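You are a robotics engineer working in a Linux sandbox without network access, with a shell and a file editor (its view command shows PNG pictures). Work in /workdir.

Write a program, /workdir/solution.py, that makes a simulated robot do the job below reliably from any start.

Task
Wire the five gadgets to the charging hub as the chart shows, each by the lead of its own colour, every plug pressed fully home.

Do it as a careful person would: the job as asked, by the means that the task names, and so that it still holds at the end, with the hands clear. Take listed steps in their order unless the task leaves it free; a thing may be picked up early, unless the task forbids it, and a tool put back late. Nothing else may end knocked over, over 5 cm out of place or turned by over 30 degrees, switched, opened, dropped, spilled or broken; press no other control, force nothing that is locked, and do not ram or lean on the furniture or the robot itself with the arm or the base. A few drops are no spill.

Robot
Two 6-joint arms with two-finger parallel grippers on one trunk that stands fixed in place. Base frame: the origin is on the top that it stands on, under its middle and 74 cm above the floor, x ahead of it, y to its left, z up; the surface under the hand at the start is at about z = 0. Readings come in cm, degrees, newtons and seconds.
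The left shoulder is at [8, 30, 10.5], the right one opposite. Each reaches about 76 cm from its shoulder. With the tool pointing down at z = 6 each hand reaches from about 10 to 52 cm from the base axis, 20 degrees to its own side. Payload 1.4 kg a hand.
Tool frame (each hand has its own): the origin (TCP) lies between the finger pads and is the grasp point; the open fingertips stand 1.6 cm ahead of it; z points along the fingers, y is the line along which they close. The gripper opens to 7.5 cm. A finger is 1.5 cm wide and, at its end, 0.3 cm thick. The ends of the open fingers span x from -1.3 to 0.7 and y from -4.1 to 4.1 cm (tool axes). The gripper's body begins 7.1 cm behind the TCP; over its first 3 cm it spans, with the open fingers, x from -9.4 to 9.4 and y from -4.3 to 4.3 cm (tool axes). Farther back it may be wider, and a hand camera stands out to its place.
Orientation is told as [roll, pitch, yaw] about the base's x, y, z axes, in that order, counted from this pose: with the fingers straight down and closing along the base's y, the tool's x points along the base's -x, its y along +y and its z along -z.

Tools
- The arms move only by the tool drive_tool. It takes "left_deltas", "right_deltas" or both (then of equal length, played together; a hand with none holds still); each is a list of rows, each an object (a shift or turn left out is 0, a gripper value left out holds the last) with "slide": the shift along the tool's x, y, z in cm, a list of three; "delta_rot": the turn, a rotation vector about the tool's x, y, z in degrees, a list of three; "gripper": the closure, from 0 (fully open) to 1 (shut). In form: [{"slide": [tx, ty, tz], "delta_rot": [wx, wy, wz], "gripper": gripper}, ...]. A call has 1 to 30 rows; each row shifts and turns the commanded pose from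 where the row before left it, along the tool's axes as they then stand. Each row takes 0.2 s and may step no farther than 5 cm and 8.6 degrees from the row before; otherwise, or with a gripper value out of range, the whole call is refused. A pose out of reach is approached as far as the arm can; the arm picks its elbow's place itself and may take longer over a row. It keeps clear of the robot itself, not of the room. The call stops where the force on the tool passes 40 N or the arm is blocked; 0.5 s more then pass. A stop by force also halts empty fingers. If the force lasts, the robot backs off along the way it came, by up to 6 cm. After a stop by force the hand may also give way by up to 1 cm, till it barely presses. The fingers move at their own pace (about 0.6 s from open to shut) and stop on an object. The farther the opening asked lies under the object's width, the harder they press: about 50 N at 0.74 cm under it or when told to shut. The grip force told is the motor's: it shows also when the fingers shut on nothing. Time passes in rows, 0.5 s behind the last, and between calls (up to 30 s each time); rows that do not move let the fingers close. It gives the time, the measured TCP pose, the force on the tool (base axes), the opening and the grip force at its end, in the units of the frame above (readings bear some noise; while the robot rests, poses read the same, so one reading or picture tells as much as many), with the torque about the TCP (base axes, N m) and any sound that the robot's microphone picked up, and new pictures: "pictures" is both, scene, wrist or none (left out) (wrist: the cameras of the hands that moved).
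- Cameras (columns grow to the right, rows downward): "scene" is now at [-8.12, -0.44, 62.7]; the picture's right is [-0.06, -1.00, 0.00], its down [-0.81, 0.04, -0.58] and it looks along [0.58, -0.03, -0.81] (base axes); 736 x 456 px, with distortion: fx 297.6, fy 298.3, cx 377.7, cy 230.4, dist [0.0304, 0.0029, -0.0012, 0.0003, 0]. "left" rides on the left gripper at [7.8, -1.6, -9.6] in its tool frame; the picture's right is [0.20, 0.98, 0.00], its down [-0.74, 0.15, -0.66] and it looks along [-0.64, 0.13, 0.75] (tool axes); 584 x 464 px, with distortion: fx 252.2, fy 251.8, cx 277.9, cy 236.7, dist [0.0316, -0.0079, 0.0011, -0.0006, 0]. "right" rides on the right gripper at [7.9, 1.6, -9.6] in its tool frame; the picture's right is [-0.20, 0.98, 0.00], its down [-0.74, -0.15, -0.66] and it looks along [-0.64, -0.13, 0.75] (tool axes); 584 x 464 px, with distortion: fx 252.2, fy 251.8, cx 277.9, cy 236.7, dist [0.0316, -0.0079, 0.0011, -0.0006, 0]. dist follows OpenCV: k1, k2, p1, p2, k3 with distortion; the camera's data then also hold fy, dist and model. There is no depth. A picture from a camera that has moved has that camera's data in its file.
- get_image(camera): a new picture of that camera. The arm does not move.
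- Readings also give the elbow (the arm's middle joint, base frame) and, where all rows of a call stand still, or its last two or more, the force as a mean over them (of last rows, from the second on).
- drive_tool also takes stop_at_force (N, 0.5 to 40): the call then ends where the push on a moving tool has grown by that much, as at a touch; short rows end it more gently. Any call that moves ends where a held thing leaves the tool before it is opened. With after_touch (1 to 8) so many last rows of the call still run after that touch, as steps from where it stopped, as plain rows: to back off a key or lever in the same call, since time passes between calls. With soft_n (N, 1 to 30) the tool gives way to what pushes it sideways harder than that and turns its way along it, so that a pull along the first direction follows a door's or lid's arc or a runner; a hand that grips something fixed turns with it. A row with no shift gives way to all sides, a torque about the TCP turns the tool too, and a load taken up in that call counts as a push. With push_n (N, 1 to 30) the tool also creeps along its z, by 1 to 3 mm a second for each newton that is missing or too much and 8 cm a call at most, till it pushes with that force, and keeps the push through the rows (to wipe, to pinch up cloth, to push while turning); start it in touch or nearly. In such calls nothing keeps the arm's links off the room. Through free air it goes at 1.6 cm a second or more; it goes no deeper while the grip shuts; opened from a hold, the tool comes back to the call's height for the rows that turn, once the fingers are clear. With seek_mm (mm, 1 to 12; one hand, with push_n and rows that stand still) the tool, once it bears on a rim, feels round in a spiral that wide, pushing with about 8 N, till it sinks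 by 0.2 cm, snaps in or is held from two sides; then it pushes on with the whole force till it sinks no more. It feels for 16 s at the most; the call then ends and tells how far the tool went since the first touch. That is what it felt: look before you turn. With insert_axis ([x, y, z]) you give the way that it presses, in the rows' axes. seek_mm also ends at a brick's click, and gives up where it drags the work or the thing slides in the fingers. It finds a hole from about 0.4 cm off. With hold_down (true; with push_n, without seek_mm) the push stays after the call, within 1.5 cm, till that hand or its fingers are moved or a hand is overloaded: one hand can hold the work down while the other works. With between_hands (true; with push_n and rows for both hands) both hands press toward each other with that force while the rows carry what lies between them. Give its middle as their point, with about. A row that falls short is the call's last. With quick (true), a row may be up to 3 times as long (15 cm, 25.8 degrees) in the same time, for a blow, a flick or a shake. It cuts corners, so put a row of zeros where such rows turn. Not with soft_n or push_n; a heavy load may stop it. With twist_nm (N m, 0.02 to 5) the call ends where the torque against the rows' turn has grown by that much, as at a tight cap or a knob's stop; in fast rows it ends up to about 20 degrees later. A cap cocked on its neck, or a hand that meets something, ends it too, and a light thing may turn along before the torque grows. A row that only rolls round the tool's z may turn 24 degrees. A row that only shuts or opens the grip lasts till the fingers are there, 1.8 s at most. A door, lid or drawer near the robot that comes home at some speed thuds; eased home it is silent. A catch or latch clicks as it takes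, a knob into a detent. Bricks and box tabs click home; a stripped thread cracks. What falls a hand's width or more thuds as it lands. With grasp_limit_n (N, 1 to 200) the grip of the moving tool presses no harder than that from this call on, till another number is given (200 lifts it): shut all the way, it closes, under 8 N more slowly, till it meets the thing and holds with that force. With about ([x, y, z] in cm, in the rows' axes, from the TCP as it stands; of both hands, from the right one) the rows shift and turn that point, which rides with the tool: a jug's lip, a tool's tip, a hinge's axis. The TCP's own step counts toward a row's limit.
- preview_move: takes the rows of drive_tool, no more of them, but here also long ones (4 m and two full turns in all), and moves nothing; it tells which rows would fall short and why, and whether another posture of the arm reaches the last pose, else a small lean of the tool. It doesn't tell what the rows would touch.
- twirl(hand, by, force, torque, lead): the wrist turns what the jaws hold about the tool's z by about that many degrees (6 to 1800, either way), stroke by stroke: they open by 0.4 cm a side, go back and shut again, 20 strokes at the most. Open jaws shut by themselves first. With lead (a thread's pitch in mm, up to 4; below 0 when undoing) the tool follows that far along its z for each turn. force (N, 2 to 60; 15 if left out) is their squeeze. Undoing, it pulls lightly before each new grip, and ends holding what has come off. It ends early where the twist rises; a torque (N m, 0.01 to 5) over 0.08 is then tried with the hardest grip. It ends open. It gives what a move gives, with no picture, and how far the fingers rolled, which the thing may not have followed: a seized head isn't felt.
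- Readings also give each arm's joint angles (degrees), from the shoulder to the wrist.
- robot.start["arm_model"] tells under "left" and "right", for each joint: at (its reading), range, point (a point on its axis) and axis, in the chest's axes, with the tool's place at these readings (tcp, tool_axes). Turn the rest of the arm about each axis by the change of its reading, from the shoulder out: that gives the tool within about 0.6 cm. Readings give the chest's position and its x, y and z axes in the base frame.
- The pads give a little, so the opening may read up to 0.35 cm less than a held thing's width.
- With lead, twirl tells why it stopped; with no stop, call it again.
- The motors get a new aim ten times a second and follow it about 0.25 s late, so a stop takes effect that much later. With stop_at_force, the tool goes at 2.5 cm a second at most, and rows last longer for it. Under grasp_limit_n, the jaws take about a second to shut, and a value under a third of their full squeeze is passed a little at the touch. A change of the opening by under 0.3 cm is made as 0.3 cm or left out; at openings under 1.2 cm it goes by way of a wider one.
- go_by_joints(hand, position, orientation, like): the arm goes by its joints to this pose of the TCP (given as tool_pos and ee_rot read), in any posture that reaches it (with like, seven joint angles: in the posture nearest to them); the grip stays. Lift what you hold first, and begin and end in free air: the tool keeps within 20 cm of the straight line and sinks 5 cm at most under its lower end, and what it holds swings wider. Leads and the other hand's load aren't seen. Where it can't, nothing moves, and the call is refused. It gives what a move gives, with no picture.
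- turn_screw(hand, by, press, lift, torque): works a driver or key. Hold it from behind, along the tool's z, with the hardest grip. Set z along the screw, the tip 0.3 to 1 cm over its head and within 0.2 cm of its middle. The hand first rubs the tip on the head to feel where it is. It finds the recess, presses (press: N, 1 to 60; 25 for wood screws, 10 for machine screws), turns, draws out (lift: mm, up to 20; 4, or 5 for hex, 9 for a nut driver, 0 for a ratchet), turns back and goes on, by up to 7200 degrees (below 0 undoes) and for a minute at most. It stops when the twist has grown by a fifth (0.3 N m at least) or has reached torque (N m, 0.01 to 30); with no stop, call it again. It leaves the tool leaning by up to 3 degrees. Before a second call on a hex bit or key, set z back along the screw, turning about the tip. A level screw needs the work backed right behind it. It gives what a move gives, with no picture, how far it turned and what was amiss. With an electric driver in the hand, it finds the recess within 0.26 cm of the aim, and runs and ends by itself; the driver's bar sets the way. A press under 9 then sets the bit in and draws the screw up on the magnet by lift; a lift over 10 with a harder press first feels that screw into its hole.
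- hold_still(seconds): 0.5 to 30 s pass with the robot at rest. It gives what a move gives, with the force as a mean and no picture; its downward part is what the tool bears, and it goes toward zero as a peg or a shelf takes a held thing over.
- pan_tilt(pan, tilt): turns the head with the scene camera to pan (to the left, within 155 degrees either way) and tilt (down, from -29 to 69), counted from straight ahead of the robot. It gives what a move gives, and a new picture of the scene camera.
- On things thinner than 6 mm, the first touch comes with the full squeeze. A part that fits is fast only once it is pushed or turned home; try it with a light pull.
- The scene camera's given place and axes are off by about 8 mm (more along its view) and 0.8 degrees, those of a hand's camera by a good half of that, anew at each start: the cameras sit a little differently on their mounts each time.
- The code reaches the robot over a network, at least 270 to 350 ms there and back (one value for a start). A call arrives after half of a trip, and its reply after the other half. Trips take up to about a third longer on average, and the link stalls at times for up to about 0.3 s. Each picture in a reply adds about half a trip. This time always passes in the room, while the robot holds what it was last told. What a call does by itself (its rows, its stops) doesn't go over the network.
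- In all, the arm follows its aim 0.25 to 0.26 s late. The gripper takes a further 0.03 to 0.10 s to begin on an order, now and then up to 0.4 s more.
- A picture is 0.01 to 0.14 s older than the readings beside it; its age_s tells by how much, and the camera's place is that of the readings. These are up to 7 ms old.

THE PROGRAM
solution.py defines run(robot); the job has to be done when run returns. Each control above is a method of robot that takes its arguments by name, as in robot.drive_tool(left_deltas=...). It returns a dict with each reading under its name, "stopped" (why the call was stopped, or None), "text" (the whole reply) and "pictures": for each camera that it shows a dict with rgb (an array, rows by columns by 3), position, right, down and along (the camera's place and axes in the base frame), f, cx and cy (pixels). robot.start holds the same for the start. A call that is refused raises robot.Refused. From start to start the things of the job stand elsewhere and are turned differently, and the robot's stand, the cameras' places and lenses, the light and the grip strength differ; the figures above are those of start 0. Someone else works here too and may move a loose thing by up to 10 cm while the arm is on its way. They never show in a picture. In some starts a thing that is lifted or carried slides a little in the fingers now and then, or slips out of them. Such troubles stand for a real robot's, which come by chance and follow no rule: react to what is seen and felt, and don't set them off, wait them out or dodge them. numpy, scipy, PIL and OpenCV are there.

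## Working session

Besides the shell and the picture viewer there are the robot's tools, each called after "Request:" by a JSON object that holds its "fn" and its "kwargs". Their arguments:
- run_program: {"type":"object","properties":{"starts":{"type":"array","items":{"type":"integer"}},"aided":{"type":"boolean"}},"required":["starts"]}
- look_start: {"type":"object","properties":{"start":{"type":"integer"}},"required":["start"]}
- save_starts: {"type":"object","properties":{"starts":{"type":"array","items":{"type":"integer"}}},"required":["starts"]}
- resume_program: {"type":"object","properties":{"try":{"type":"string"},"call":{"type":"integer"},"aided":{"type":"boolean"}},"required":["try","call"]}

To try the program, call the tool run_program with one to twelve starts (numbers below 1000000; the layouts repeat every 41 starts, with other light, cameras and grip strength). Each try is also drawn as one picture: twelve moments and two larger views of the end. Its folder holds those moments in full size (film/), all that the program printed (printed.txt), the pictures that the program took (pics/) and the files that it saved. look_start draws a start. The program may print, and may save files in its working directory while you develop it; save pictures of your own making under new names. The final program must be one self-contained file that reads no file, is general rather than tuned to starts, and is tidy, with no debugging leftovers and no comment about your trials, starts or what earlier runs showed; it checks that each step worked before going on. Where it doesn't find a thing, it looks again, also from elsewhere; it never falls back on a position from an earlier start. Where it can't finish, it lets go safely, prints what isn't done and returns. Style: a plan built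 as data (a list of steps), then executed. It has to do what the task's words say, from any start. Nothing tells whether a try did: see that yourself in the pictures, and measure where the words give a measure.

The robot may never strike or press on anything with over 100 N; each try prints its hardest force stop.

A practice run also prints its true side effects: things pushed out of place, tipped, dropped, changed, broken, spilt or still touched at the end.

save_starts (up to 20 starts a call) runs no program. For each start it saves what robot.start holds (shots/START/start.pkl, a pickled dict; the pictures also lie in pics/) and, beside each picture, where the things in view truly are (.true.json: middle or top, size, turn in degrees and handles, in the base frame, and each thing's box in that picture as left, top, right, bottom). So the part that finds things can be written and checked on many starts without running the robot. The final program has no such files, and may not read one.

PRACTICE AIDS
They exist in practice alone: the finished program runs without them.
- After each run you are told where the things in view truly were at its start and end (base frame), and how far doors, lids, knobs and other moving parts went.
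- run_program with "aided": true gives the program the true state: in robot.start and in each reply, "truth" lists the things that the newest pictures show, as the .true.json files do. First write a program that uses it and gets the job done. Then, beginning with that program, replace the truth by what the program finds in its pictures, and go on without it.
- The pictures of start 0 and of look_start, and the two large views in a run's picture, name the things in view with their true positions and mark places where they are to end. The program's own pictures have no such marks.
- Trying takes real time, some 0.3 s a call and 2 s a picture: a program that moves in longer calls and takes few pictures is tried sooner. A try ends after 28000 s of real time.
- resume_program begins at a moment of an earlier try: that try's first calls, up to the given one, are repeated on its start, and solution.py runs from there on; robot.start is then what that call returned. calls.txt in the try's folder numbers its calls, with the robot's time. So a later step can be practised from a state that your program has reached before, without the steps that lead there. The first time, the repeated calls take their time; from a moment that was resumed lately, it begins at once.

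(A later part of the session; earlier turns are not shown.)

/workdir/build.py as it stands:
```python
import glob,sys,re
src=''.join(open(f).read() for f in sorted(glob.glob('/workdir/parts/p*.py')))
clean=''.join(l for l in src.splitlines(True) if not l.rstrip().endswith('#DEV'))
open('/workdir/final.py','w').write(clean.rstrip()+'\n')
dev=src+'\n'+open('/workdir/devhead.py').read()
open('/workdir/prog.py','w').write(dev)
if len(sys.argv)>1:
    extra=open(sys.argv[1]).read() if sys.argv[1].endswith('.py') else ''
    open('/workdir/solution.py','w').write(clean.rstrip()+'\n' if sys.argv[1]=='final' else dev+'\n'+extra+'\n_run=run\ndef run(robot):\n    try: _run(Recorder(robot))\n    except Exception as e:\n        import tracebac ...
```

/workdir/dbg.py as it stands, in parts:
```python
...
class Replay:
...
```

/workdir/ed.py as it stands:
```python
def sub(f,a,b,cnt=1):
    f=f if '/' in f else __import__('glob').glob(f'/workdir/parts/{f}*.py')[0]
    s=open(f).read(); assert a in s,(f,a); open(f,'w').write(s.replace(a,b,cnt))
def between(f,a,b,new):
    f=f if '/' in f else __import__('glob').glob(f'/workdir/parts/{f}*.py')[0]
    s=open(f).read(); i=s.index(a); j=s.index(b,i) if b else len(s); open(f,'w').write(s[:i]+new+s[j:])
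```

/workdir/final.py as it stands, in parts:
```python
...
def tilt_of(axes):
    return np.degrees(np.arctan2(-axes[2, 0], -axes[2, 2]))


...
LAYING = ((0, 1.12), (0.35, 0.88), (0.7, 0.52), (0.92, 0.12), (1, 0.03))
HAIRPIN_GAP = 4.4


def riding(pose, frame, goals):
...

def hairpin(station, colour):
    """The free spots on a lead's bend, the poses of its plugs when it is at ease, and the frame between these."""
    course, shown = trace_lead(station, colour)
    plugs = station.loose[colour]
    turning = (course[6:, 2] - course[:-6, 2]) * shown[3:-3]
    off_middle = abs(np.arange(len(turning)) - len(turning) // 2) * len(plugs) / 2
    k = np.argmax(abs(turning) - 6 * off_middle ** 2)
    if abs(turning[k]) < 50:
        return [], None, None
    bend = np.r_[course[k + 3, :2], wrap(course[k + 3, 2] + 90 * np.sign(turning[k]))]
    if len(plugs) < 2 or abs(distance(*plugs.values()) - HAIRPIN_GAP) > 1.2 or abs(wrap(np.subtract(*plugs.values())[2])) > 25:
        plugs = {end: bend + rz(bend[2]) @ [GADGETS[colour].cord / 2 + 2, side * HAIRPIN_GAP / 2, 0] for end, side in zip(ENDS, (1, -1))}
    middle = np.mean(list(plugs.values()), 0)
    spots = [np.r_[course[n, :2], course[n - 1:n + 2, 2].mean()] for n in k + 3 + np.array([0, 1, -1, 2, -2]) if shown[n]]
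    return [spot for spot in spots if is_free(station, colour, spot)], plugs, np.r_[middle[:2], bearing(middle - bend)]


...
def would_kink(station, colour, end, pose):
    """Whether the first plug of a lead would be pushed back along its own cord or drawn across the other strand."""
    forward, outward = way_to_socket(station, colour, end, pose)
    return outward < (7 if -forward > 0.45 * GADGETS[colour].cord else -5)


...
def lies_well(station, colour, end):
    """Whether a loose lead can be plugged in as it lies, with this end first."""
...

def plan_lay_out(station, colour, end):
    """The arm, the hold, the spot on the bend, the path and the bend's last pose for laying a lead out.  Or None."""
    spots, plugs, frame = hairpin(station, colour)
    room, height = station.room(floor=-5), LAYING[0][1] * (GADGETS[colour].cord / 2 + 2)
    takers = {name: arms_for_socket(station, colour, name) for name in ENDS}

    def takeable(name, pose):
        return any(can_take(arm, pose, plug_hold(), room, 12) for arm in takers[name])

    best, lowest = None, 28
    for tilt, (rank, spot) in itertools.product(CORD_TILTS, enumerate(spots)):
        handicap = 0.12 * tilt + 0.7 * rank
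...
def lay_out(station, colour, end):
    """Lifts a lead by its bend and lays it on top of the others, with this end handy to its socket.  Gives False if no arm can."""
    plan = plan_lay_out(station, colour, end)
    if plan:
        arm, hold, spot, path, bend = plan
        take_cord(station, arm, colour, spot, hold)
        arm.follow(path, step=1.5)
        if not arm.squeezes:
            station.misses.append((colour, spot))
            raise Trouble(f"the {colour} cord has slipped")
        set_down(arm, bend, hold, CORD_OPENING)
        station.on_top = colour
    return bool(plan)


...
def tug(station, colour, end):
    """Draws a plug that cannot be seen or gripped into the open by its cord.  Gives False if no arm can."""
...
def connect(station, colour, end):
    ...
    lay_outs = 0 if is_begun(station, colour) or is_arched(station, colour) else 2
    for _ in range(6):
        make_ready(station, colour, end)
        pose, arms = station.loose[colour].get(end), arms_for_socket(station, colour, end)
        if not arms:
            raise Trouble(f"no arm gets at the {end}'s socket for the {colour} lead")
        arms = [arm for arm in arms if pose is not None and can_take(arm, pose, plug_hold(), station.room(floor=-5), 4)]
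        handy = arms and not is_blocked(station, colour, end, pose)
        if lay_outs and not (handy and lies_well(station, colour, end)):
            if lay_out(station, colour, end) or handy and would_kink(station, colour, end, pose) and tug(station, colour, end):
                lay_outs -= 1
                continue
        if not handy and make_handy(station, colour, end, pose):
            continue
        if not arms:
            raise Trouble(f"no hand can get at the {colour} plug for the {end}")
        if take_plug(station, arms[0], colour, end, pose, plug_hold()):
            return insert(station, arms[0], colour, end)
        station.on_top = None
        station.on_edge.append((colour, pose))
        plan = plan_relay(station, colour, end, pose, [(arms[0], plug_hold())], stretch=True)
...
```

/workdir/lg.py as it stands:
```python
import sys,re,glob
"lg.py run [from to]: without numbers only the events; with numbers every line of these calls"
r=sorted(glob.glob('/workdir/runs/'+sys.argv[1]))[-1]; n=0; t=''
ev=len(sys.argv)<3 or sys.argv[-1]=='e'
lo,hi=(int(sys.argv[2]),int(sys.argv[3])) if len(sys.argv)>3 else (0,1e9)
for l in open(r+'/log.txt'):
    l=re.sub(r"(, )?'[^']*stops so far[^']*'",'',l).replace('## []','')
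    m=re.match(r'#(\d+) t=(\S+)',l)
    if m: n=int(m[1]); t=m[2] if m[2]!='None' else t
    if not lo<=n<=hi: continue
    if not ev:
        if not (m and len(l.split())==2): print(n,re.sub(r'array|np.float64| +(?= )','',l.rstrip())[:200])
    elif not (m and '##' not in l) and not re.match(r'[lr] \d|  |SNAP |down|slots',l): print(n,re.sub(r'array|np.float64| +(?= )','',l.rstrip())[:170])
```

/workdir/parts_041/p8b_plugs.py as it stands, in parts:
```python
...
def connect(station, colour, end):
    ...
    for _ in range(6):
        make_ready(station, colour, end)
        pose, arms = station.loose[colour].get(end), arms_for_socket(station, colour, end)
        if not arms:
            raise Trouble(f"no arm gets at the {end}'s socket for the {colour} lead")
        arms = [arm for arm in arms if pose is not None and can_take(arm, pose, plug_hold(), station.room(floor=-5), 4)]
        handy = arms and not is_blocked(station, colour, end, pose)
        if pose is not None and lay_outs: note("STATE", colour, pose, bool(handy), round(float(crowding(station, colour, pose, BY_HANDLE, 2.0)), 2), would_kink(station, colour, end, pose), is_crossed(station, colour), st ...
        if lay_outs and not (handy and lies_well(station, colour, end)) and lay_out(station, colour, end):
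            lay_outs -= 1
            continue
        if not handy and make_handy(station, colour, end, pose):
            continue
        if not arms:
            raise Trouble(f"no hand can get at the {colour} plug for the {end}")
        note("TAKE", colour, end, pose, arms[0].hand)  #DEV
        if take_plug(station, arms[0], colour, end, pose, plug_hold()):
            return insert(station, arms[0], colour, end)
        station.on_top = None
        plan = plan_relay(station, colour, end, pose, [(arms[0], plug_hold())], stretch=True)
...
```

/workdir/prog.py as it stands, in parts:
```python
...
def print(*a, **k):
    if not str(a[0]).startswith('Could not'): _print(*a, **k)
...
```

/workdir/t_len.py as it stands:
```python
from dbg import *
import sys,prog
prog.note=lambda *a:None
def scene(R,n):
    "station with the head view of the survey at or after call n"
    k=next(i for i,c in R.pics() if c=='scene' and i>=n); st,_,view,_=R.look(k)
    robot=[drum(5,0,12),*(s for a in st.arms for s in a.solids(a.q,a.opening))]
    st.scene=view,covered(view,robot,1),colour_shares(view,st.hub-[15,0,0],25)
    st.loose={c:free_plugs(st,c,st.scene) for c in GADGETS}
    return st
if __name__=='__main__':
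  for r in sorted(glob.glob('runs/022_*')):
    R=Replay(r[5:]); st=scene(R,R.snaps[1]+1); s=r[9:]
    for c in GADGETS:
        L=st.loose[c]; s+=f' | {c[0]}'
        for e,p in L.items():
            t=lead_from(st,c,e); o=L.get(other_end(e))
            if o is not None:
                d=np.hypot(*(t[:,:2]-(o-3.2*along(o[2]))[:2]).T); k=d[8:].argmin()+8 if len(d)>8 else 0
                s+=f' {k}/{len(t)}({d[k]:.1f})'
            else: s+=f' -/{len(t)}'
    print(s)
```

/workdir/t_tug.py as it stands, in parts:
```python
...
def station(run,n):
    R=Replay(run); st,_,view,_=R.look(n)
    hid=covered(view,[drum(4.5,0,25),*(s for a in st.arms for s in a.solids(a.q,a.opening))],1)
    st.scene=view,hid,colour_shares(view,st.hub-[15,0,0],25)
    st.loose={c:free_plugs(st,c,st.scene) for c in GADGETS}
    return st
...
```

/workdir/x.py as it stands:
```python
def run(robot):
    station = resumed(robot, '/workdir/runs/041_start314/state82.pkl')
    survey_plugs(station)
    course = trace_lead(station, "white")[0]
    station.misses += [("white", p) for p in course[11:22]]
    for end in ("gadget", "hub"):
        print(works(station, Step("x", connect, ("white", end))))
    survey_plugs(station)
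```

```bash
cd /workdir && python3 - <<'E'
from ed import *
sub('p8b','''        if lay_outs and not (handy and lies_well(station, colour, end)):
            if lay_out(station, colour, end) or handy and would_kink(station, colour, end, pose) and tug(station, colour, end):
                lay_outs -= 1
                continue
''','''        if lay_outs and not (handy and lies_well(station, colour, end)) and lay_out(station, colour, end):
            lay_outs -= 1
            continue
''')
sub('p8a','''HAIRPIN_GAP = 4.4
''','''HAIRPIN_GAP = 4.4
ON_THE_BEND, BY_THE_BEND = (0, 1, -1, 2, -2), (3, -3, 4, -4, 5, -5)  # cm along the cord
''')
sub('p8a','''def hairpin(station, colour):
    """The free spots on a lead's bend,''','''def hairpin(station, colour, offsets):
    """The free spots so far from a lead's bend,''')
sub('p8a','''    spots = [np.r_[course[n, :2], course[n - 1:n + 2, 2].mean()] for n in k + 3 + np.array([0, 1, -1, 2, -2]) if shown[n]]
''','''    spots = [np.r_[course[n, :2], course[n - 1:n + 2, 2].mean()] for n in np.add(k + 3, offsets) if 0 < n < len(shown) and shown[n]]
''')
sub('p8a','''def plan_lay_out(station, colour, end):''','''def plan_lay_out(station, colour, end, offsets):''')
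sub('p8a','''= hairpin(station, colour)
''','''= hairpin(station, colour, offsets)
''')
sub('p8a','''    plan = plan_lay_out(station, colour, end)
''','''    plan = plan_lay_out(station, colour, end, ON_THE_BEND) or plan_lay_out(station, colour, end, BY_THE_BEND)
''')
E
sed -i 's/course\[11:22\]/hairpin(station, "white", (0, 1, -1, 2, -2, 3, -3))[0]/' x.py; python3 build.py x.py
cat > t_by.py <<'E'
from t_len import *
import time,subprocess
for r in sorted(glob.glob('runs/0[34][012]_*')):
    r=r[5:]
    if r[:3] not in ('030','032','041') or '316' in r: continue
    ev=subprocess.run(['python3','lg.py',r],capture_output=True,text=True).stdout.split('\n')
    R=None; seen=set()
    for l,m in zip(ev,ev[1:]):
        if ' STATE ' in l and ' LAY ' not in m:
            n=int(l.split()[0]); c=l.split()[2]
            if c in seen: continue
            if re.search(r'True \S+ False False \[',l): continue
            seen.add(c)
            R=R or Replay(r); st=scene(R,n)
            if st.on_top==c and 'TAKE' in m: continue
            t=time.time(); p=plan_lay_out(st,c,'gadget',BY_THE_BEND)
            print(r,l[:100],m.split()[1],'=>',p and (p[2].round(0),p[0].hand,round(tilt_of(p[1][1])),st.predicted[0]['gadget'].round(0),round(st.predicted[1],1)),round(time.time()-t,1),flush=True)
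E
```

```text
(no output)
```

Request:
{"fn": "resume_program", "kwargs": {"try": "runs/041_start314", "call": 82}}

```text
start 314: the program ran to its end; ended at 388 s after 67 calls; force stops 0; side effects: none; picture: runs/048_start314/film.png
truly, at the start (base frame, cm): red lead middle [31.8, 32.4, 0.2]; red wide plug middle [32.7, 42.1, 0.5], turned 32.0 degrees; red small plug middle [36.5, 44.5, 0.6], turned 32.0 degrees; blue lead middle [30.2, 16.8, 0.2]; blue wide plug middle [30.9, 26.9, 0.5], turned -17.0 degrees; blue small plug middle [35.1, 25.5, 0.5], turned -17.0 degrees; white lead middle [35.8, -1.8, 0.2]; white wide plug middle [33.6, 8.1, 0.5], turned 0.0 degrees; white small plug middle [38.0, 8.0, 0.5], turned 0.0 degrees; yellow lead middle [24.3, -31.2, 0.4]; yellow wide plug middle [18.7, -18.3, 0.5], turned 15.0 degrees; yellow small plug middle [23.0, -17.2, 0.6], turned 14.0 degrees; green lead middle [28.1, -24.6, 0.3]; green wide plug middle [31.4, -10.1, 0.5], turned -21.0 degrees; green small plug middle [35.5, -11.6, 0.5], turned -21.0 degrees; pocket radio middle [44.1, 33.7, 4.3], turned -99.0 degrees
truly, at the end (base frame, cm): red lead middle [31.8, 32.4, 0.2]; red wide plug middle [32.7, 42.1, 0.5], turned 32.0 degrees; red small plug middle [36.5, 44.5, 0.6], turned 32.0 degrees; blue lead middle [30.2, 16.8, 0.2]; blue wide plug middle [30.9, 26.9, 0.5], turned -17.0 degrees; blue small plug middle [35.1, 25.5, 0.5], turned -17.0 degrees; white lead middle [33.2, -7.2, 1.6]; white wide plug middle [42.0, -2.7, 2.9], turned -90.0 degrees; white small plug middle [43.5, -11.5, 2.8], turned -89.0 degrees; yellow lead middle [24.3, -31.2, 0.4]; yellow wide plug middle [18.7, -18.3, 0.5], turned 15.0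 degrees; yellow small plug middle [23.0, -17.2, 0.6], turned 14.0 degrees; green lead middle [28.1, -24.6, 0.3]; green wide plug middle [31.4, -10.1, 0.5], turned -21.0 degrees; green small plug middle [35.5, -11.6, 0.5], turned -21.0 degrees
True
True
```

```bash
cd /workdir; for r in 048; do python3 lg.py ${r}_start314 | cut -c1-150 | grep -v "spiral\|press \|eased\|face \|touch\|weight\|go_by\|pan_tilt\|close look\| held \["; echo; done; timeout 500 python3 t_by.py
```

```text
83 STEP x
84 STATE white [38.15 9.09 85.97] True 0.11 True False [33.81 9.36 86.4 ]
84 LAY white gadget [ 33.4 -6.55 106.97] right 0 {'gadget': ([29.23, -3.48, 12.59]), 'hub': ([28.25, 0.76, 13.03])} 2.4455571891423764
86 cord [0. 0. 0.] -0.0 -0.2 0.99 0.99
90 width 0.29 0.4
91 cord held 0.32 3.4
101 STATE white [29.18 -2.07 20.41] True 0.11 False False [27.33 2.09 29.18]
101 TAKE white gadget [29.18 -2.07 20.41] right
109 width 1.28 1.4
118 #118 t=312.6 ## ['heard: snap']
121 STEP x
125 TAKE white hub [27.74 2.49 80.94] right
132 width 1.73 1.8
142 #142 t=373.9 ## ['heard: snap']

030_start184 503 STATE red [ 26.38 39.51 102.87] True 0.13 False True [ 22.14 37.57 116.22] TAKE => (array([ 24.,  16., 124.]), 'left', 0, array([34., 26., 69.]), np.float64(4.0)) 0.5
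030_start186 240 STATE red [ 18.23 48.2 -105.78] False 0.07 True False [ 36.63 55.65 -28.69] RELAY => (array([ 22.,  70., 260.]), 'left', 42, array([ 35.,  57., -30.]), np.float64(13.7)) 2.1
030_start186 387 STATE white [22.68 21.52 88.94] True 0.14 False True [18.26 21.68 88.91] TAKE => (array([ 20.,   7., 107.]), 'left', 0, array([30., 21., 37.]), np.float64(5.7)) 0.7
030_start189 196 STATE green [ 40.12 -26.66 61.71] False 0.18 False True [ 35.84 -27.53 61.88] RELAY => None 0.2
030_start192 266 STATE yellow [39.99 39.08 73.03] False 0.12 True True [36.76 42.27 64.86] RELAY => (array([ 28.,  19., 199.]), 'left', 0, array([36., 22., 30.]), np.float64(2.7)) 0.4
030_start192 476 STATE white [29.4 49.13 90.69] True 0.11 True True [ 35.63 48.42 100.21] TAKE => (array([ 24.,  36., 106.]), 'left', 0, array([36., 54.,  0.]), np.float64(4.1)) 0.5
030_start192 625 STATE red [16.4 64.65 60.34] True 0.09 False False None TAKE => None 0.2
030_start194 275 STATE blue [30.27 25.17 77. ] True 0.15 True True [35.38 24.16 85.63] TAKE => (array([ 33.,   9., 227.]), 'left', 0, array([ 32.,  32., -25.]), np.float64(3.0)) 0.3
030_start194 459 STATE yellow [ 20.03 -25.04 -152.17] False 1.0 True True [ 22.87 -22.57 64. ] RELAY => None 0.2
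030_start194 525 STATE white [18.03 4.7 68.44] True 0.16 True False [20.7 3.92 82.43] TAKE => (array([ 12., -10.,  88.]), 'right', 0, array([31.,  1.,  0.]), np.float64(2.2)) 0.3
030_start197 442 STATE yellow [ 25.51 -3.34 -56.09] True 0.6 False True [ 28.03 5.42 -35.31] TAKE => (array([ 13.,  17., 139.]), 'left', 0, array([ 36., -10.,  -0.]), np.float64(3.7)) 0.4
030_start197 655 STATE blue [ 37.3 37.35 -25.86] True 0.51 False True [37.35 31.59 -9.19] TAKE => (array([ 23.,  42., 193.]), 'left', 0, array([ 36.,  44., -15.]), np.float64(3.2)) 0.3
030_start200 130 STATE white [ 37.65 0.59 116.82] False 0.12 False True [ 33.69 -1.11 114.01] RELAY => (array([ 29., -11.,  63.]), 'right', 0, array([29., -4., 16.]), np.float64(2.5)) 0.3
030_start200 323 STATE green [ 34.67 -28.02 94.57] False 0.65 False True None RELAY => None 0.2
030_start201 287 STATE white [28.53 24.58 90.76] True 0.16 False True [24.17 24.43 93.9 ] TAKE => (array([ 23.,   8., 118.]), 'right', 0, array([37., -1., 33.]), np.float64(8.8)) 1.6
030_start201 363 STATE yellow [24.95 5.23 58.93] True 0.6 False True [17.68 6.39 55.65] TAKE => (array([  8., -14.,  80.]), 'right', 0, array([ 36.,   0., -15.]), np.float64(3.7)) 0.4
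030_start221 463 STATE yellow [ 16.45 -14.61 89.26] False 0.1 False False [ 11.96 -14.65 87.21] RELAY => None 0.2
030_start222 457 STATE white [27.24 -6.76 87.37] True 0.1 False True [23.15 -5.01 72.29] TAKE => None 0.1
032_start206 407 STATE red [16.77 67.65 63.15] True 0.09 False False None TAKE => None 0.2
032_start208 233 STATE green [ 33.09 -26.38 78.56] True 0.12 False True [ 30.74 -12.56 66.89] TAKE => None 0.2
032_start211 181 STATE green [ 36.35 -10.71 58.55] True 0.16 False True [32.58 -8.4 57.13] TAKE => (array([ 23., -31., 239.]), 'right', 0, array([ 36., -22., -14.]), np.float64(5.7)) 0.5
032_start217 110 STATE blue [34.1 65.71 90.53] True 0.23 False True [29.55 65.53 99.49] TAKE => None 0.1
032_start217 285 STATE red [17.63 66.29 69.49] True 0.07 False False None TAKE => None 0.2
032_start224 361 STATE white [ 27.57 -2.38 138.11] True 0.1 True True [ 25.14 -9.82 140.41] TAKE => (array([ 41., -12., 315.]), 'right', 42, array([ 26.,   4., -15.]), np.float64(11.6)) 1.8
032_start237 135 STATE green [ 38.34 -13.79 13.69] True 0.45 False True [27.65 -2.69 69.23] TAKE => None 0.2
032_start245 376 STATE white [ 37.38 -7.05 -165.9 ] False 0.1 False False [ 34.85 -3.02 -150.32] RELAY => None 0.1
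032_start262 381 STATE yellow [ 16.45 -14.48 88.92] False 0.12 False False [ 11.89 -14.58 88.39] RELAY => None 0.2
032_start263 345 STATE white [27.54 -5.45 80.53] True 0.1 False True [23.28 -4.52 77.28] TAKE => None 0.1
032_start263 435 STATE yellow [ 32.82 -32.8 -104.75] False 0.41 False True [ 33.42 -27.41 49.25] TROUBLE => None 0.2
041_start289 167 STATE green [ 36.36 -8.81 115.24] False 0.11 True False [ 32.43 -9.4 115.69] RELAY => None 0.2
041_start289 417 STATE yellow [ 19.36 -12.84 102.99] True 0.62 True True [ 23.39 -10.82 107.7 ] TAKE => (array([ 32., -33., 270.]), 'right', 0, array([36.,  5., -4.]), np.float64(3.9)) 0.5
041_start289 469 STATE red [ 23.13 44.45 121.88] False 0.13 False True [ 24.05 40.68 107.42] RELAY => (array([ 41.,  32., 329.]), 'left', 42, array([35., 32., 81.]), np.float64(8.5)) 0.4
041_start289 571 STATE white [22.06 0.66 94.99] True 0.11 False True [17.7 0.72 90.55] TAKE => (array([ 18., -15., 104.]), 'right', 0, array([31., -2.,  3.]), np.float64(1.4)) 0.3
041_start291 292 STATE yellow [ 23.99 -17.5 -143.15] False 0.93 True True None RELAY => None 0.2
041_start292 404 STATE red [20.33 56.56 55.19] True 0.1 False False None TAKE => None 0.2
041_start294 130 STATE green [19.6 -7.16 71.66] False 0.13 False False [ 14.66 -5.55 101.52] RELAY => (array([ 22., -30., 288.]), 'left', 42, array([ 37., -12.,  15.]), np.float64(20.8)) 0.6
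041_start294 210 STATE white [32.96 -2.42 76.93] True 0.59 False True [28.86 -1.5 73.77] TAKE => (array([ 28., -18., 239.]), 'right', 0, array([ 33.,   3., -11.]), np.float64(2.7)) 0.3
041_start294 361 STATE yellow [ 31.3 -20.14 90.8 ] True 0.32 False True [ 27.9 -20.12 86.59] TAKE => (array([ 32., -44., 244.]), 'right', 0, array([36.,  4.,  1.]), np.float64(3.7)) 0.5
041_start300 310 STATE white [ 25.3 51.44 115.62] True 0.14 True True [ 21.32 49.64 117.65] TAKE => (array([ 32.,  39., 293.]), 'left', 0, array([38., 30., 45.]), np.float64(6.7)) 0.8
041_start300 360 STATE red [13.59 71.48 91.07] True 0.06 False False None TAKE => None 0.2
041_start314 83 STATE white [38.15 9.11 85.91] True 0.09 True False [33.82 9.37 86. ] TAKE => (array([ 34.,  -8., 143.]), 'right', 0, array([30., -3., 22.]), np.float64(2.8)) 0.2
041_start314 453 STATE blue [36.06 26.02 52.64] True 0.22 False True [31.1 28.01 77.53] TAKE => (array([ 31.,  12., 242.]), 'left', 0, array([35., 34., 11.]), np.float64(3.3)) 0.2
041_start314 503 STATE yellow [ 31.71 -34.95 -166.31] False 0.76 True True None RELAY => None 0.2
041_start319 131 STATE green [ 38.16 -13.38 18.96] True 0.53 False True [27.88 -1.97 70.64] TAKE => (array([ 15., -22.,  82.]), 'left', 42, array([ 36., -23.,   0.]), np.float64(19.0)) 0.8
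041_start326 274 STATE blue [42.29 17.17 14.55] False 0.15 False True [ 9.35 8.5 -179.72] TUG => (array([ 31.,   9., 249.]), 'left', 0, array([ 35.,  32., -30.]), np.float64(3.9)) 0.2
041_start326 402 STATE white [31.13 6.68 86.29] True 0.59 False True [26.99 6.85 83.04] TAKE => (array([ 26., -10., 122.]), 'right', 0, array([ 37., -15.,  12.]), np.float64(3.0)) 0.2
```

```bash
cd /workdir && python3 - <<'E'
from ed import *
sub('p8a','''    plan = plan_lay_out(station, colour, end, ON_THE_BEND) or plan_lay_out(station, colour, end, BY_THE_BEND)
''','''    plan = plan_lay_out(station, colour, end, ON_THE_BEND)
    if not plan and end in station.loose[colour] and would_kink(station, colour, end, station.loose[colour][end]):
        plan = plan_lay_out(station, colour, end, BY_THE_BEND)
''')
E
python3 build.py dev; python3 -c "import prog"; cp -r parts parts_049; df -h /workdir | tail -1; du -sh runs
```

```text
/dev/vda        252G   11G   71G  13% /
8.8G	runs
```

Request:
{"fn": "run_program", "kwargs": {"starts": [330,331,334,358,364,355,357,332,343,345,363,367]}}

```text
start 330: the program ran to its end; ended at 1389 s after 537 calls; force stops 0; side effects: none; picture: runs/049_start330/film.png
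truly, at the start (base frame, cm): red lead middle [21.4, 30.1, 0.3]; blue lead middle [25.1, 25.9, 0.2]; blue wide plug middle [22.6, 35.7, 0.5], turned 1.0 degrees; blue small plug middle [27.1, 35.7, 0.5], turned 1.0 degrees; white lead middle [20.0, -10.4, 0.2]; white wide plug middle [17.7, -0.6, 0.5], turned 1.0 degrees; white small plug middle [22.1, -0.6, 0.5], turned 1.0 degrees; yellow lead middle [23.2, -27.4, 0.2]; yellow wide plug middle [19.6, -13.8, 0.5], turned 6.0 degrees; yellow small plug middle [24.0, -13.3, 0.6], turned 6.0 degrees; green lead middle [38.2, -27.9, 0.2]; green wide plug middle [32.1, -14.2, 0.5], turned 16.0 degrees; green small plug middle [36.4, -13.1, 0.5], turned 16.0 degrees; battery pack middle [47.1, 26.2, 6.9], turned -90.0 degrees; pocket radio middle [43.6, 37.6, 4.3], turned -102.0 degrees; emergency lantern middle [46.1, -18.7, 7.5], turned -94.0 degrees
truly, at the end (base frame, cm): red lead middle [39.4, 19.3, 1.3]; red wide plug middle [42.0, 9.5, 2.8], turned -90.0 degrees; red small plug middle [44.2, 37.6, 2.8], turned -90.0 degrees; blue lead middle [33.6, 22.9, 1.6]; blue wide plug middle [42.0, 16.7, 2.8], turned -91.0 degrees; blue small plug middle [41.5, 26.2, 2.8], turned -89.0 degrees; white lead middle [33.3, -3.1, 1.5]; white wide plug middle [42.0, 2.3, 2.8], turned -89.0 degrees; white small plug middle [43.5, -6.6, 2.8], turned -90.0 degrees; yellow lead middle [31.0, -2.9, 1.0]; yellow wide plug middle [42.0, 13.1, 2.8], turned -89.0 degrees; yellow small plug middle [41.9, -18.8, 2.7], turned -89.0 degrees; green lead middle [31.2, -12.1, 1.0]; green wide plug middle [42.0, 5.9, 2.8], turned -90.0 degrees; green small plug middle [41.2, -30.8, 2.8], turned -92.0 degrees
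All five gadgets are wired to the hub.

start 331: the program ran to its end; ended at 1538 s after 588 calls; force stops 0; side effects: none; picture: runs/049_start331/film.png
truly, at the start (base frame, cm): red lead middle [26.6, 28.3, 0.2]; red wide plug middle [28.5, 41.7, 0.5], turned -17.0 degrees; red small plug middle [32.7, 40.5, 0.6], turned -17.0 degrees; blue lead middle [35.8, 15.1, 0.2]; blue wide plug middle [31.1, 24.1, 0.5], turned 15.0 degrees; blue small plug middle [35.4, 25.1, 0.5], turned 15.0 degrees; white lead middle [28.0, 1.1, 0.2]; white wide plug middle [28.2, 11.2, 0.5], turned -13.0 degrees; white small plug middle [32.4, 10.1, 0.5], turned -13.0 degrees; yellow lead middle [22.5, -30.9, 0.4]; yellow wide plug middle [18.2, -17.5, 0.5], turned 11.0 degrees; yellow small plug middle [21.5, -17.0, 0.6], turned 9.0 degrees; green lead middle [26.2, -26.5, 0.3]; green wide plug middle [30.4, -12.2, 0.5], turned -21.0 degrees; green small plug middle [34.2, -13.9, 0.5], turned -30.0 degrees; emergency lantern middle [46.6, -23.3, 7.5], turned -88.0 degrees
truly, at the end (base frame, cm): red lead middle [34.7, 18.6, 2.9]; red wide plug middle [42.0, 4.5, 2.8], turned -91.0 degrees; red small plug middle [44.2, 34.9, 2.8], turned -90.0 degrees; blue lead middle [33.2, 16.6, 1.7]; blue wide plug middle [42.0, 11.7, 2.8], turned -91.0 degrees; blue small plug middle [41.5, 21.4, 2.8], turned -88.0 degrees; white lead middle [36.5, -5.7, 2.2]; white wide plug middle [42.0, -2.7, 2.8], turned -91.0 degrees; white small plug middle [43.5, -12.1, 2.8], turned -90.0 degrees; yellow lead middle [32.3, -6.6, 2.9]; yellow wide plug middle [42.0, 8.1, 2.8], turned 90.0 degrees; yellow small plug middle [40.9, -21.4, 2.8], turned 145.0 degrees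; green lead middle [31.1, -18.2, 0.9]; green wide plug middle [42.0, 0.9, 2.8], turned -89.0 degrees; green small plug middle [41.2, -35.7, 2.8], turned -90.0 degrees
All five gadgets are wired to the hub.

start 334: the program ran to its end; ended at 1208 s after 452 calls; force stops 0; side effects: none; picture: runs/049_start334/film.png
truly, at the start (base frame, cm): red lead middle [20.1, 18.8, 0.2]; red wide plug middle [14.4, 31.1, 0.5], turned 16.0 degrees; red small plug middle [18.6, 32.3, 0.6], turned 16.0 degrees; blue lead middle [31.6, 24.9, 0.2]; blue wide plug middle [27.6, 32.9, 0.5], turned 19.0 degrees; blue small plug middle [31.8, 34.2, 0.5], turned 19.0 degrees; white lead middle [27.3, 8.7, 0.2]; white wide plug middle [29.5, 18.5, 0.5], turned -25.0 degrees; white small plug middle [33.4, 16.6, 0.5], turned -25.0 degrees; yellow lead middle [26.0, -23.0, 0.3]; yellow wide plug middle [17.5, -11.8, 0.5], turned 26.0 degrees; yellow small plug middle [21.4, -9.8, 0.6], turned 30.0 degrees; green lead middle [25.5, -23.0, 0.3]; green wide plug middle [31.7, -9.3, 0.5], turned -33.0 degrees; green small plug middle [35.4, -11.8, 0.5], turned -30.0 degrees; battery pack middle [42.2, 23.8, 6.9], turned -95.0 degrees
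truly, at the end (base frame, cm): red lead middle [34.9, 22.4, 3.2]; red wide plug middle [42.0, 9.5, 2.9], turned -90.0 degrees; red small plug middle [44.2, 36.7, 2.8], turned -90.0 degrees; blue lead middle [34.1, 21.9, 1.6]; blue wide plug middle [42.0, 16.7, 2.8], turned -91.0 degrees; blue small plug middle [41.5, 25.5, 2.8], turned -89.0 degrees; white lead middle [33.2, -2.9, 1.5]; white wide plug middle [42.0, 2.3, 2.8], turned -90.0 degrees; white small plug middle [43.5, -7.1, 2.8], turned -91.0 degrees; yellow lead middle [30.9, -3.1, 1.2]; yellow wide plug middle [42.0, 13.1, 2.8], turned -90.0 degrees; yellow small plug middle [42.0, -18.5, 2.8], turned -91.0 degrees; green lead middle [30.4, -12.5, 0.9]; green wide plug middle [42.0, 5.9, 2.8], turned -89.0 degrees; green small plug middle [41.2, -30.7, 2.8], turned -92.0 degrees
All five gadgets are wired to the hub.

start 358: the program ran to its end; ended at 1198 s after 470 calls; force stops 0; side effects: none; picture: runs/049_start358/film.png
truly, at the start (base frame, cm): red lead middle [28.0, 26.2, 0.2]; red wide plug middle [32.2, 37.5, 0.5], turned -5.0 degrees; red small plug middle [36.6, 37.1, 0.6], turned -5.0 degrees; blue lead middle [30.8, 15.5, 0.2]; blue wide plug middle [30.6, 25.6, 0.5], turned -11.0 degrees; blue small plug middle [34.9, 24.7, 0.5], turned -11.0 degrees; white lead middle [17.0, -8.7, 0.2]; white wide plug middle [18.9, 1.2, 0.5], turned -24.0 degrees; white small plug middle [22.9, -0.6, 0.5], turned -24.0 degrees; yellow lead middle [22.7, -38.5, 0.3]; yellow wide plug middle [22.9, -24.5, 0.5], turned -10.0 degrees; yellow small plug middle [27.3, -25.2, 0.6], turned -10.0 degrees; green lead middle [31.1, -22.2, 0.2]; green wide plug middle [28.2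, -7.4, 0.5], turned 3.0 degrees; green small plug middle [32.6, -7.3, 0.5], turned 3.0 degrees; emergency lantern middle [46.2, -23.7, 7.5], turned -96.0 degrees
truly, at the end (base frame, cm): red lead middle [34.6, 19.4, 1.2]; red wide plug middle [42.0, 4.5, 2.8], turned -91.0 degrees; red small plug middle [44.2, 33.5, 2.8], turned -90.0 degrees; blue lead middle [33.2, 16.3, 1.6]; blue wide plug middle [42.0, 11.7, 2.9], turned -90.0 degrees; blue small plug middle [41.5, 21.2, 2.8], turned -87.0 degrees; white lead middle [33.3, -8.0, 1.5]; white wide plug middle [42.0, -2.7, 2.8], turned -90.0 degrees; white small plug middle [43.5, -11.9, 2.8], turned -90.0 degrees; yellow lead middle [30.9, -7.8, 1.3]; yellow wide plug middle [42.0, 8.1, 2.8], turned -89.0 degrees; yellow small plug middle [41.9, -23.6, 2.8], turned -91.0 degrees; green lead middle [30.8, -17.4, 1.1]; green wide plug middle [42.0, 0.9, 2.8], turned -89.0 degrees; green small plug middle [41.2, -36.2, 2.8], turned -93.0 degrees
All five gadgets are wired to the hub.

start 364: the program ran to its end; ended at 1272 s after 492 calls; force stops 0; side effects: none; picture: runs/049_start364/film.png
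truly, at the start (base frame, cm): red lead middle [25.9, 26.8, 0.4]; red small plug middle [25.3, 40.2, 0.6], turned 13.0 degrees; blue lead middle [23.9, 21.0, 0.2]; blue wide plug middle [23.0, 31.0, 0.5], turned -7.0 degrees; blue small plug middle [27.4, 30.4, 0.5], turned -8.0 degrees; white lead middle [33.7, -9.2, 0.5]; white wide plug middle [34.1, -2.2, 0.5], turned 24.0 degrees; white small plug middle [38.2, -0.6, 0.5], turned 24.0 degrees; yellow lead middle [23.6, -30.8, 0.2]; yellow wide plug middle [19.4, -17.3, 0.5], turned 8.0 degrees; yellow small plug middle [23.8, -16.7, 0.6], turned 8.0 degrees; green lead middle [32.7, -29.1, 0.2]; green wide plug middle [29.2, -14.4, 0.5], turned 5.0 degrees; green small plug middle [33.6, -14.2, 0.5], turned 5.0 degrees; pocket radio middle [43.2, 33.6, 4.3], turned -70.0 degrees; battery pack middle [43.3, 20.3, 6.9], turned -101.0 degrees
truly, at the end (base frame, cm): red lead middle [33.9, 18.0, 2.4]; red wide plug middle [42.0, 4.5, 2.8], turned -91.0 degrees; red small plug middle [44.2, 32.9, 2.8], turned -89.0 degrees; blue lead middle [33.1, 16.0, 2.3]; blue wide plug middle [42.0, 11.7, 2.8], turned -92.0 degrees; blue small plug middle [41.5, 20.8, 2.8], turned -89.0 degrees; white lead middle [34.4, -4.3, 1.3]; white wide plug middle [42.0, -2.7, 2.8], turned -90.0 degrees; white small plug middle [43.5, -11.7, 2.8], turned -89.0 degrees; yellow lead middle [30.8, -7.8, 1.4]; yellow wide plug middle [42.0, 8.1, 2.8], turned -90.0 degrees; yellow small plug middle [42.0, -23.2, 2.8], turned -90.0 degrees; green lead middle [30.2, -16.8, 1.0]; green wide plug middle [42.0, 0.9, 2.8], turned -89.0 degrees; green small plug middle [41.2, -34.5, 2.8], turned -92.0 degrees
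All five gadgets are wired to the hub.

start 355: the program ran to its end; ended at 1881 s after 737 calls; force stops 1, the hardest at 48 N; side effects: none; picture: runs/049_start355/film.png
truly, at the start (base frame, cm): red lead middle [31.8, 32.4, 0.2]; red wide plug middle [32.7, 42.1, 0.5], turned 32.0 degrees; red small plug middle [36.5, 44.5, 0.6], turned 32.0 degrees; blue lead middle [30.2, 16.8, 0.2]; blue wide plug middle [30.9, 26.9, 0.5], turned -17.0 degrees; blue small plug middle [35.1, 25.5, 0.5], turned -17.0 degrees; white lead middle [35.8, -1.8, 0.2]; white wide plug middle [33.6, 8.1, 0.5], turned 0.0 degrees; white small plug middle [38.0, 8.0, 0.5], turned 0.0 degrees; yellow lead middle [24.3, -31.2, 0.4]; yellow wide plug middle [18.7, -18.3, 0.5], turned 15.0 degrees; yellow small plug middle [23.0, -17.2, 0.6], turned 14.0 degrees; green lead middle [28.1, -24.6, 0.3]; green wide plug middle [31.4, -10.1, 0.5], turned -21.0 degrees; green small plug middle [35.5, -11.6, 0.5], turned -21.0 degrees; pocket radio middle [44.1, 33.7, 4.3], turned -99.0 degrees
truly, at the end (base frame, cm): red lead middle [35.3, 18.9, 1.1]; red wide plug middle [42.0, 4.5, 2.8], turned -90.0 degrees; red small plug middle [44.2, 33.6, 2.8], turned -89.0 degrees; blue lead middle [33.2, 16.2, 1.5]; blue wide plug middle [42.0, 11.7, 2.8], turned -90.0 degrees; blue small plug middle [41.5, 21.2, 2.8], turned -88.0 degrees; white lead middle [33.2, -7.4, 1.4]; white wide plug middle [42.0, -2.7, 2.8], turned -89.0 degrees; white small plug middle [43.5, -11.0, 2.8], turned -93.0 degrees; yellow lead middle [37.7, 1.0, 2.8]; yellow wide plug middle [42.0, 8.0, 2.8], turned 92.0 degrees; yellow small plug middle [42.9, -16.0, 2.8], turned 30.0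 degrees; green lead middle [33.7, -14.4, 1.9]; green wide plug middle [31.9, 6.5, 0.8], turned -167.0 degrees; green small plug middle [20.2, -29.9, 2.7], turned -16.0 degrees
Not done: plug the green lead into port 4

start 357: the program ran to its end; ended at 1547 s after 585 calls; force stops 1, the hardest at 40 N; side effects: none; picture: runs/049_start357/film.png
truly, at the start (base frame, cm): red lead middle [25.9, 33.9, 0.2]; red wide plug middle [22.2, 45.7, 0.5], turned 28.0 degrees; red small plug middle [26.0, 47.8, 0.6], turned 28.0 degrees; blue lead middle [37.1, 46.9, 0.2]; blue wide plug middle [40.9, 56.2, 0.5], turned -35.0 degrees; blue small plug middle [44.4, 53.6, 0.5], turned -35.0 degrees; white lead middle [26.3, 11.7, 0.2]; white wide plug middle [27.0, 21.7, 0.5], turned -16.0 degrees; white small plug middle [31.2, 20.4, 0.5], turned -16.0 degrees; yellow lead middle [11.4, -1.8, 0.2]; yellow wide plug middle [10.6, 12.2, 0.5], turned -6.0 degrees; yellow small plug middle [15.0, 11.8, 0.6], turned -6.0 degrees; green lead middle [31.6, -10.7, 0.2]; green wide plug middle [30.5, 4.4, 0.5], turned -4.0 degrees; green small plug middle [34.9, 3.9, 0.5], turned -4.0 degrees; towel middle [36.1, -39.3, 1.3], its own corners [[26.4, -27.3, 0.9], [22.1, -47.6, 0.9], [48.7, -50.3, 0.5], [46.6, -27.3, 0.4]], 46% lying open
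truly, at the end (base frame, cm): red lead middle [33.4, 37.7, 1.4]; red wide plug middle [42.0, 24.5, 2.8], turned -90.0 degrees; red small plug middle [44.2, 50.1, 2.8], turned -90.0 degrees; blue lead middle [33.2, 35.8, 1.4]; blue wide plug middle [42.0, 31.7, 2.8], turned -90.0 degrees; blue small plug middle [41.5, 40.5, 2.8], turned -88.0 degrees; white lead middle [33.3, 11.6, 1.5]; white wide plug middle [42.0, 17.3, 2.8], turned -90.0 degrees; white small plug middle [43.5, 7.9, 2.7], turned -91.0 degrees; yellow lead middle [30.7, 12.7, 1.3]; yellow wide plug middle [42.0, 28.1, 2.8], turned -90.0 degrees; yellow small plug middle [42.0, -2.6, 2.8], turned -90.0 degrees; green lead middle [30.2, 3.1, 1.0]; green wide plug middle [42.0, 20.8, 2.8], turned -89.0 degrees; green small plug middle [41.2, -15.1, 2.8], turned -92.0 degrees
All five gadgets are wired to the hub.

start 332: the program ran to its end; ended at 1270 s after 490 calls; force stops 0; side effects: none; picture: runs/049_start332/film.png
truly, at the start (base frame, cm): red lead middle [14.2, 17.8, 0.2]; red wide plug middle [18.5, 30.7, 0.5], turned -28.0 degrees; red small plug middle [22.4, 28.7, 0.6], turned -28.0 degrees; blue lead middle [24.7, 17.3, 0.2]; blue wide plug middle [29.2, 26.3, 0.5], turned -40.0 degrees; blue small plug middle [32.5, 23.4, 0.5], turned -40.0 degrees; white lead middle [25.0, -9.9, 1.3]; white wide plug middle [24.3, -4.6, 0.5], turned 24.0 degrees; white small plug middle [28.4, -3.0, 0.5], turned 23.0 degrees; yellow lead middle [29.6, -27.9, 0.4]; yellow wide plug middle [22.7, -16.2, 0.5], turned 13.0 degrees; yellow small plug middle [26.8, -13.6, 0.6], turned 24.0 degrees; green lead middle [30.7, -25.7, 0.3]; green wide plug middle [32.5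, -10.1, 0.5], turned -10.0 degrees; green small plug middle [36.7, -12.9, 0.5], turned -6.0 degrees; pocket radio middle [41.3, 30.8, 4.3], turned -86.0 degrees
truly, at the end (base frame, cm): red lead middle [38.5, 14.8, 2.7]; red wide plug middle [42.0, 4.5, 2.8], turned -90.0 degrees; red small plug middle [44.2, 30.8, 2.8], turned -90.0 degrees; blue lead middle [33.2, 15.4, 1.6]; blue wide plug middle [42.0, 11.7, 2.8], turned -91.0 degrees; blue small plug middle [41.5, 20.6, 2.8], turned -89.0 degrees; white lead middle [35.2, -5.0, 2.3]; white wide plug middle [42.0, -2.7, 2.8], turned -90.0 degrees; white small plug middle [43.5, -12.2, 2.8], turned -91.0 degrees; yellow lead middle [31.0, -8.1, 1.2]; yellow wide plug middle [42.0, 8.1, 2.8], turned -90.0 degrees; yellow small plug middle [42.0, -24.1, 2.8], turned -90.0 degrees; green lead middle [30.9, -17.5, 0.9]; green wide plug middle [42.0, 0.9, 2.8], turned -89.0 degrees; green small plug middle [41.2, -36.1, 2.8], turned -91.0 degrees
All five gadgets are wired to the hub.

start 343: the program ran to its end; ended at 1395 s after 530 calls; force stops 0; side effects: none; picture: runs/049_start343/film.png
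truly, at the start (base frame, cm): red lead middle [25.1, 23.3, 0.2]; red wide plug middle [18.3, 35.1, 0.5], turned 21.0 degrees; red small plug middle [22.4, 36.7, 0.6], turned 21.0 degrees; blue lead middle [36.2, 29.9, 0.2]; blue wide plug middle [33.2, 37.5, 0.5], turned 38.0 degrees; blue small plug middle [36.7, 40.1, 0.5], turned 38.0 degrees; white lead middle [23.5, -11.8, 0.2]; white wide plug middle [17.9, -3.4, 0.5], turned 22.0 degrees; white small plug middle [22.1, -1.9, 0.5], turned 21.0 degrees; yellow lead middle [23.5, -27.1, 0.3]; yellow wide plug middle [20.1, -13.4, 0.5], turned 6.0 degrees; yellow small plug middle [24.5, -13.1, 0.6], turned 4.0 degrees; green lead middle [37.4, -12.3, 0.2]; green wide plug middle [32.1, 0.5, 0.5], turned 33.0 degrees; green small plug middle [35.8, 2.9, 0.5], turned 33.0 degrees; pocket radio middle [40.6, 26.2, 4.3], turned -85.0 degrees
truly, at the end (base frame, cm): red lead middle [33.8, 17.8, 1.5]; red wide plug middle [42.0, 4.5, 2.8], turned -91.0 degrees; red small plug middle [44.2, 30.2, 2.8], turned -90.0 degrees; blue lead middle [33.3, 15.6, 1.3]; blue wide plug middle [42.0, 11.7, 2.8], turned -90.0 degrees; blue small plug middle [41.5, 20.7, 2.8], turned -89.0 degrees; white lead middle [34.5, -9.1, 1.9]; white wide plug middle [42.0, -2.7, 2.9], turned 90.0 degrees; white small plug middle [43.5, -13.6, 2.8], turned 89.0 degrees; yellow lead middle [31.1, -8.1, 1.2]; yellow wide plug middle [42.0, 8.1, 2.8], turned -89.0 degrees; yellow small plug middle [41.9, -24.1, 2.8], turned -91.0 degrees; green lead middle [30.8, -17.3, 0.8]; green wide plug middle [42.0, 0.9, 2.8], turned -89.0 degrees; green small plug middle [41.2, -35.9, 2.8], turned -91.0 degrees
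All five gadgets are wired to the hub.

start 345: the program ran to its end; ended at 2013 s after 806 calls; force stops 0; side effects: none; picture: runs/049_start345/film.png
truly, at the start (base frame, cm): red lead middle [32.4, 20.4, 0.2]; red wide plug middle [29.7, 33.7, 0.5], turned 2.0 degrees; red small plug middle [34.1, 33.9, 0.6], turned 2.0 degrees; blue lead middle [29.8, 4.1, 0.3]; blue wide plug middle [27.1, 13.9, 0.5], turned 3.0 degrees; blue small plug middle [31.5, 13.9, 0.5], turned 2.0 degrees; white lead middle [23.1, -15.9, 0.2]; white wide plug middle [22.8, -5.8, 0.5], turned -11.0 degrees; white small plug middle [27.1, -6.7, 0.5], turned -11.0 degrees; yellow lead middle [17.6, -32.9, 0.2]; yellow wide plug middle [14.1, -19.2, 0.5], turned 5.0 degrees; yellow small plug middle [18.5, -18.8, 0.6], turned 5.0 degrees; green lead middle [36.7, -32.7, 0.2]; green wide plug middle [33.2, -19.2, 0.5], turned 25.0 degrees; green small plug middle [37.2, -17.4, 0.5], turned 25.0 degrees; pocket radio middle [44.2, 23.4, 4.3], turned -96.0 degrees
truly, at the end (base frame, cm): red lead middle [32.7, 6.8, 1.7]; red wide plug middle [42.0, -5.5, 2.8], turned 89.0 degrees; red small plug middle [42.7, 19.8, 2.8], turned -155.0 degrees; blue lead middle [33.2, 4.5, 1.7]; blue wide plug middle [42.0, 1.7, 2.8], turned -90.0 degrees; blue small plug middle [41.5, 10.1, 2.8], turned -86.0 degrees; white lead middle [33.3, -18.4, 1.5]; white wide plug middle [42.0, -12.7, 2.8], turned -89.0 degrees; white small plug middle [43.5, -22.3, 2.8], turned -90.0 degrees; yellow lead middle [30.6, -17.3, 1.4]; yellow wide plug middle [42.0, -1.9, 2.7], turned -90.0 degrees; yellow small plug middle [42.0, -32.7, 2.8], turned -90.0 degrees; green lead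 middle [29.9, -25.5, 1.0]; green wide plug middle [42.0, -9.1, 2.8], turned -89.0 degrees; green small plug middle [41.2, -43.1, 2.8], turned -91.0 degrees
All five gadgets are wired to the hub.

start 363: the program ran to its end; ended at 1191 s after 452 calls; force stops 0; side effects: none; picture: runs/049_start363/film.png
truly, at the start (base frame, cm): red lead middle [17.4, 14.5, 0.2]; red wide plug middle [15.2, 27.9, 0.5], turned 0.0 degrees; red small plug middle [19.6, 27.9, 0.6], turned 0.0 degrees; blue lead middle [29.3, 14.8, 0.2]; blue wide plug middle [28.0, 24.8, 0.5], turned -5.0 degrees; blue small plug middle [32.4, 24.3, 0.5], turned -5.0 degrees; white lead middle [27.8, -12.4, 0.2]; white wide plug middle [27.5, -2.4, 0.5], turned -8.0 degrees; white small plug middle [31.8, -3.2, 0.5], turned -8.0 degrees; yellow lead middle [14.9, -41.3, 0.2]; yellow wide plug middle [18.2, -27.6, 0.5], turned -22.0 degrees; yellow small plug middle [22.3, -29.3, 0.6], turned -22.0 degrees; green lead middle [28.4, -31.0, 0.2]; green wide plug middle [30.6, -16.1, 0.5], turned -17.0 degrees; green small plug middle [34.8, -17.5, 0.5], turned -17.0 degrees; wifi router middle [42.9, -20.4, 7.3], turned -98.0 degrees
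truly, at the end (base frame, cm): red lead middle [34.2, 9.8, 2.5]; red wide plug middle [42.0, -5.5, 2.8], turned -90.0 degrees; red small plug middle [44.2, 24.3, 2.8], turned -90.0 degrees; blue lead middle [33.4, 4.7, 1.7]; blue wide plug middle [42.0, 1.7, 2.8], turned -90.0 degrees; blue small plug middle [41.5, 10.3, 2.8], turned -89.0 degrees; white lead middle [33.3, -17.9, 1.6]; white wide plug middle [42.0, -12.7, 2.9], turned -89.0 degrees; white small plug middle [43.5, -22.4, 2.8], turned -91.0 degrees; yellow lead middle [30.7, -17.6, 1.2]; yellow wide plug middle [42.0, -1.9, 2.8], turned -89.0 degrees; yellow small plug middle [41.9, -32.8, 2.8], turned -90.0 degrees; green lead middle [30.1, -27.0, 0.9]; green wide plug middle [42.0, -9.2, 2.8], turned -88.0 degrees; green small plug middle [41.0, -44.3, 2.8], turned -92.0 degrees
All five gadgets are wired to the hub.

start 367: the program ran to its end; ended at 1106 s after 427 calls; force stops 0; side effects: none; picture: runs/049_start367/film.png
truly, at the start (base frame, cm): red lead middle [23.1, 16.7, 0.2]; red wide plug middle [21.4, 29.8, 0.5], turned 5.0 degrees; red small plug middle [25.8, 30.2, 0.6], turned 5.0 degrees; blue lead middle [34.5, 20.5, 0.2]; blue wide plug middle [31.5, 30.1, 0.5], turned 5.0 degrees; blue small plug middle [35.9, 30.3, 0.5], turned 5.0 degrees; white lead middle [28.5, -4.6, 0.2]; white wide plug middle [26.6, 5.3, 0.5], turned -2.0 degrees; white small plug middle [31.0, 5.1, 0.5], turned -2.0 degrees; yellow lead middle [32.9, -35.9, 0.2]; yellow wide plug middle [32.0, -21.9, 0.5], turned -5.0 degrees; yellow small plug middle [36.4, -22.3, 0.6], turned -5.0 degrees; green lead middle [32.3, -27.1, 0.3]; green wide plug middle [27.8, -14.5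, 0.5], turned 37.0 degrees; green small plug middle [31.4, -11.9, 0.5], turned 37.0 degrees; pocket radio middle [42.7, 28.1, 4.3], turned -77.0 degrees
truly, at the end (base frame, cm): red lead middle [34.5, 14.0, 1.8]; red wide plug middle [42.0, -0.5, 2.8], turned -91.0 degrees; red small plug middle [44.2, 28.0, 2.8], turned -89.0 degrees; blue lead middle [33.2, 11.0, 1.5]; blue wide plug middle [42.0, 6.7, 2.8], turned -91.0 degrees; blue small plug middle [41.5, 16.2, 2.8], turned -89.0 degrees; white lead middle [33.5, -13.6, 1.6]; white wide plug middle [42.0, -7.7, 2.8], turned -90.0 degrees; white small plug middle [43.5, -17.6, 2.8], turned -90.0 degrees; yellow lead middle [31.1, -13.3, 1.2]; yellow wide plug middle [42.0, 3.1, 2.8], turned -89.0 degrees; yellow small plug middle [42.0, -28.8, 2.8], turned -90.0 degrees; green lead middle [30.4, -21.2, 1.1]; green wide plug middle [42.0, -4.1, 2.8], turned -90.0 degrees; green small plug middle [41.2, -39.8, 2.8], turned -91.0 degrees
All five gadgets are wired to the hub.
```

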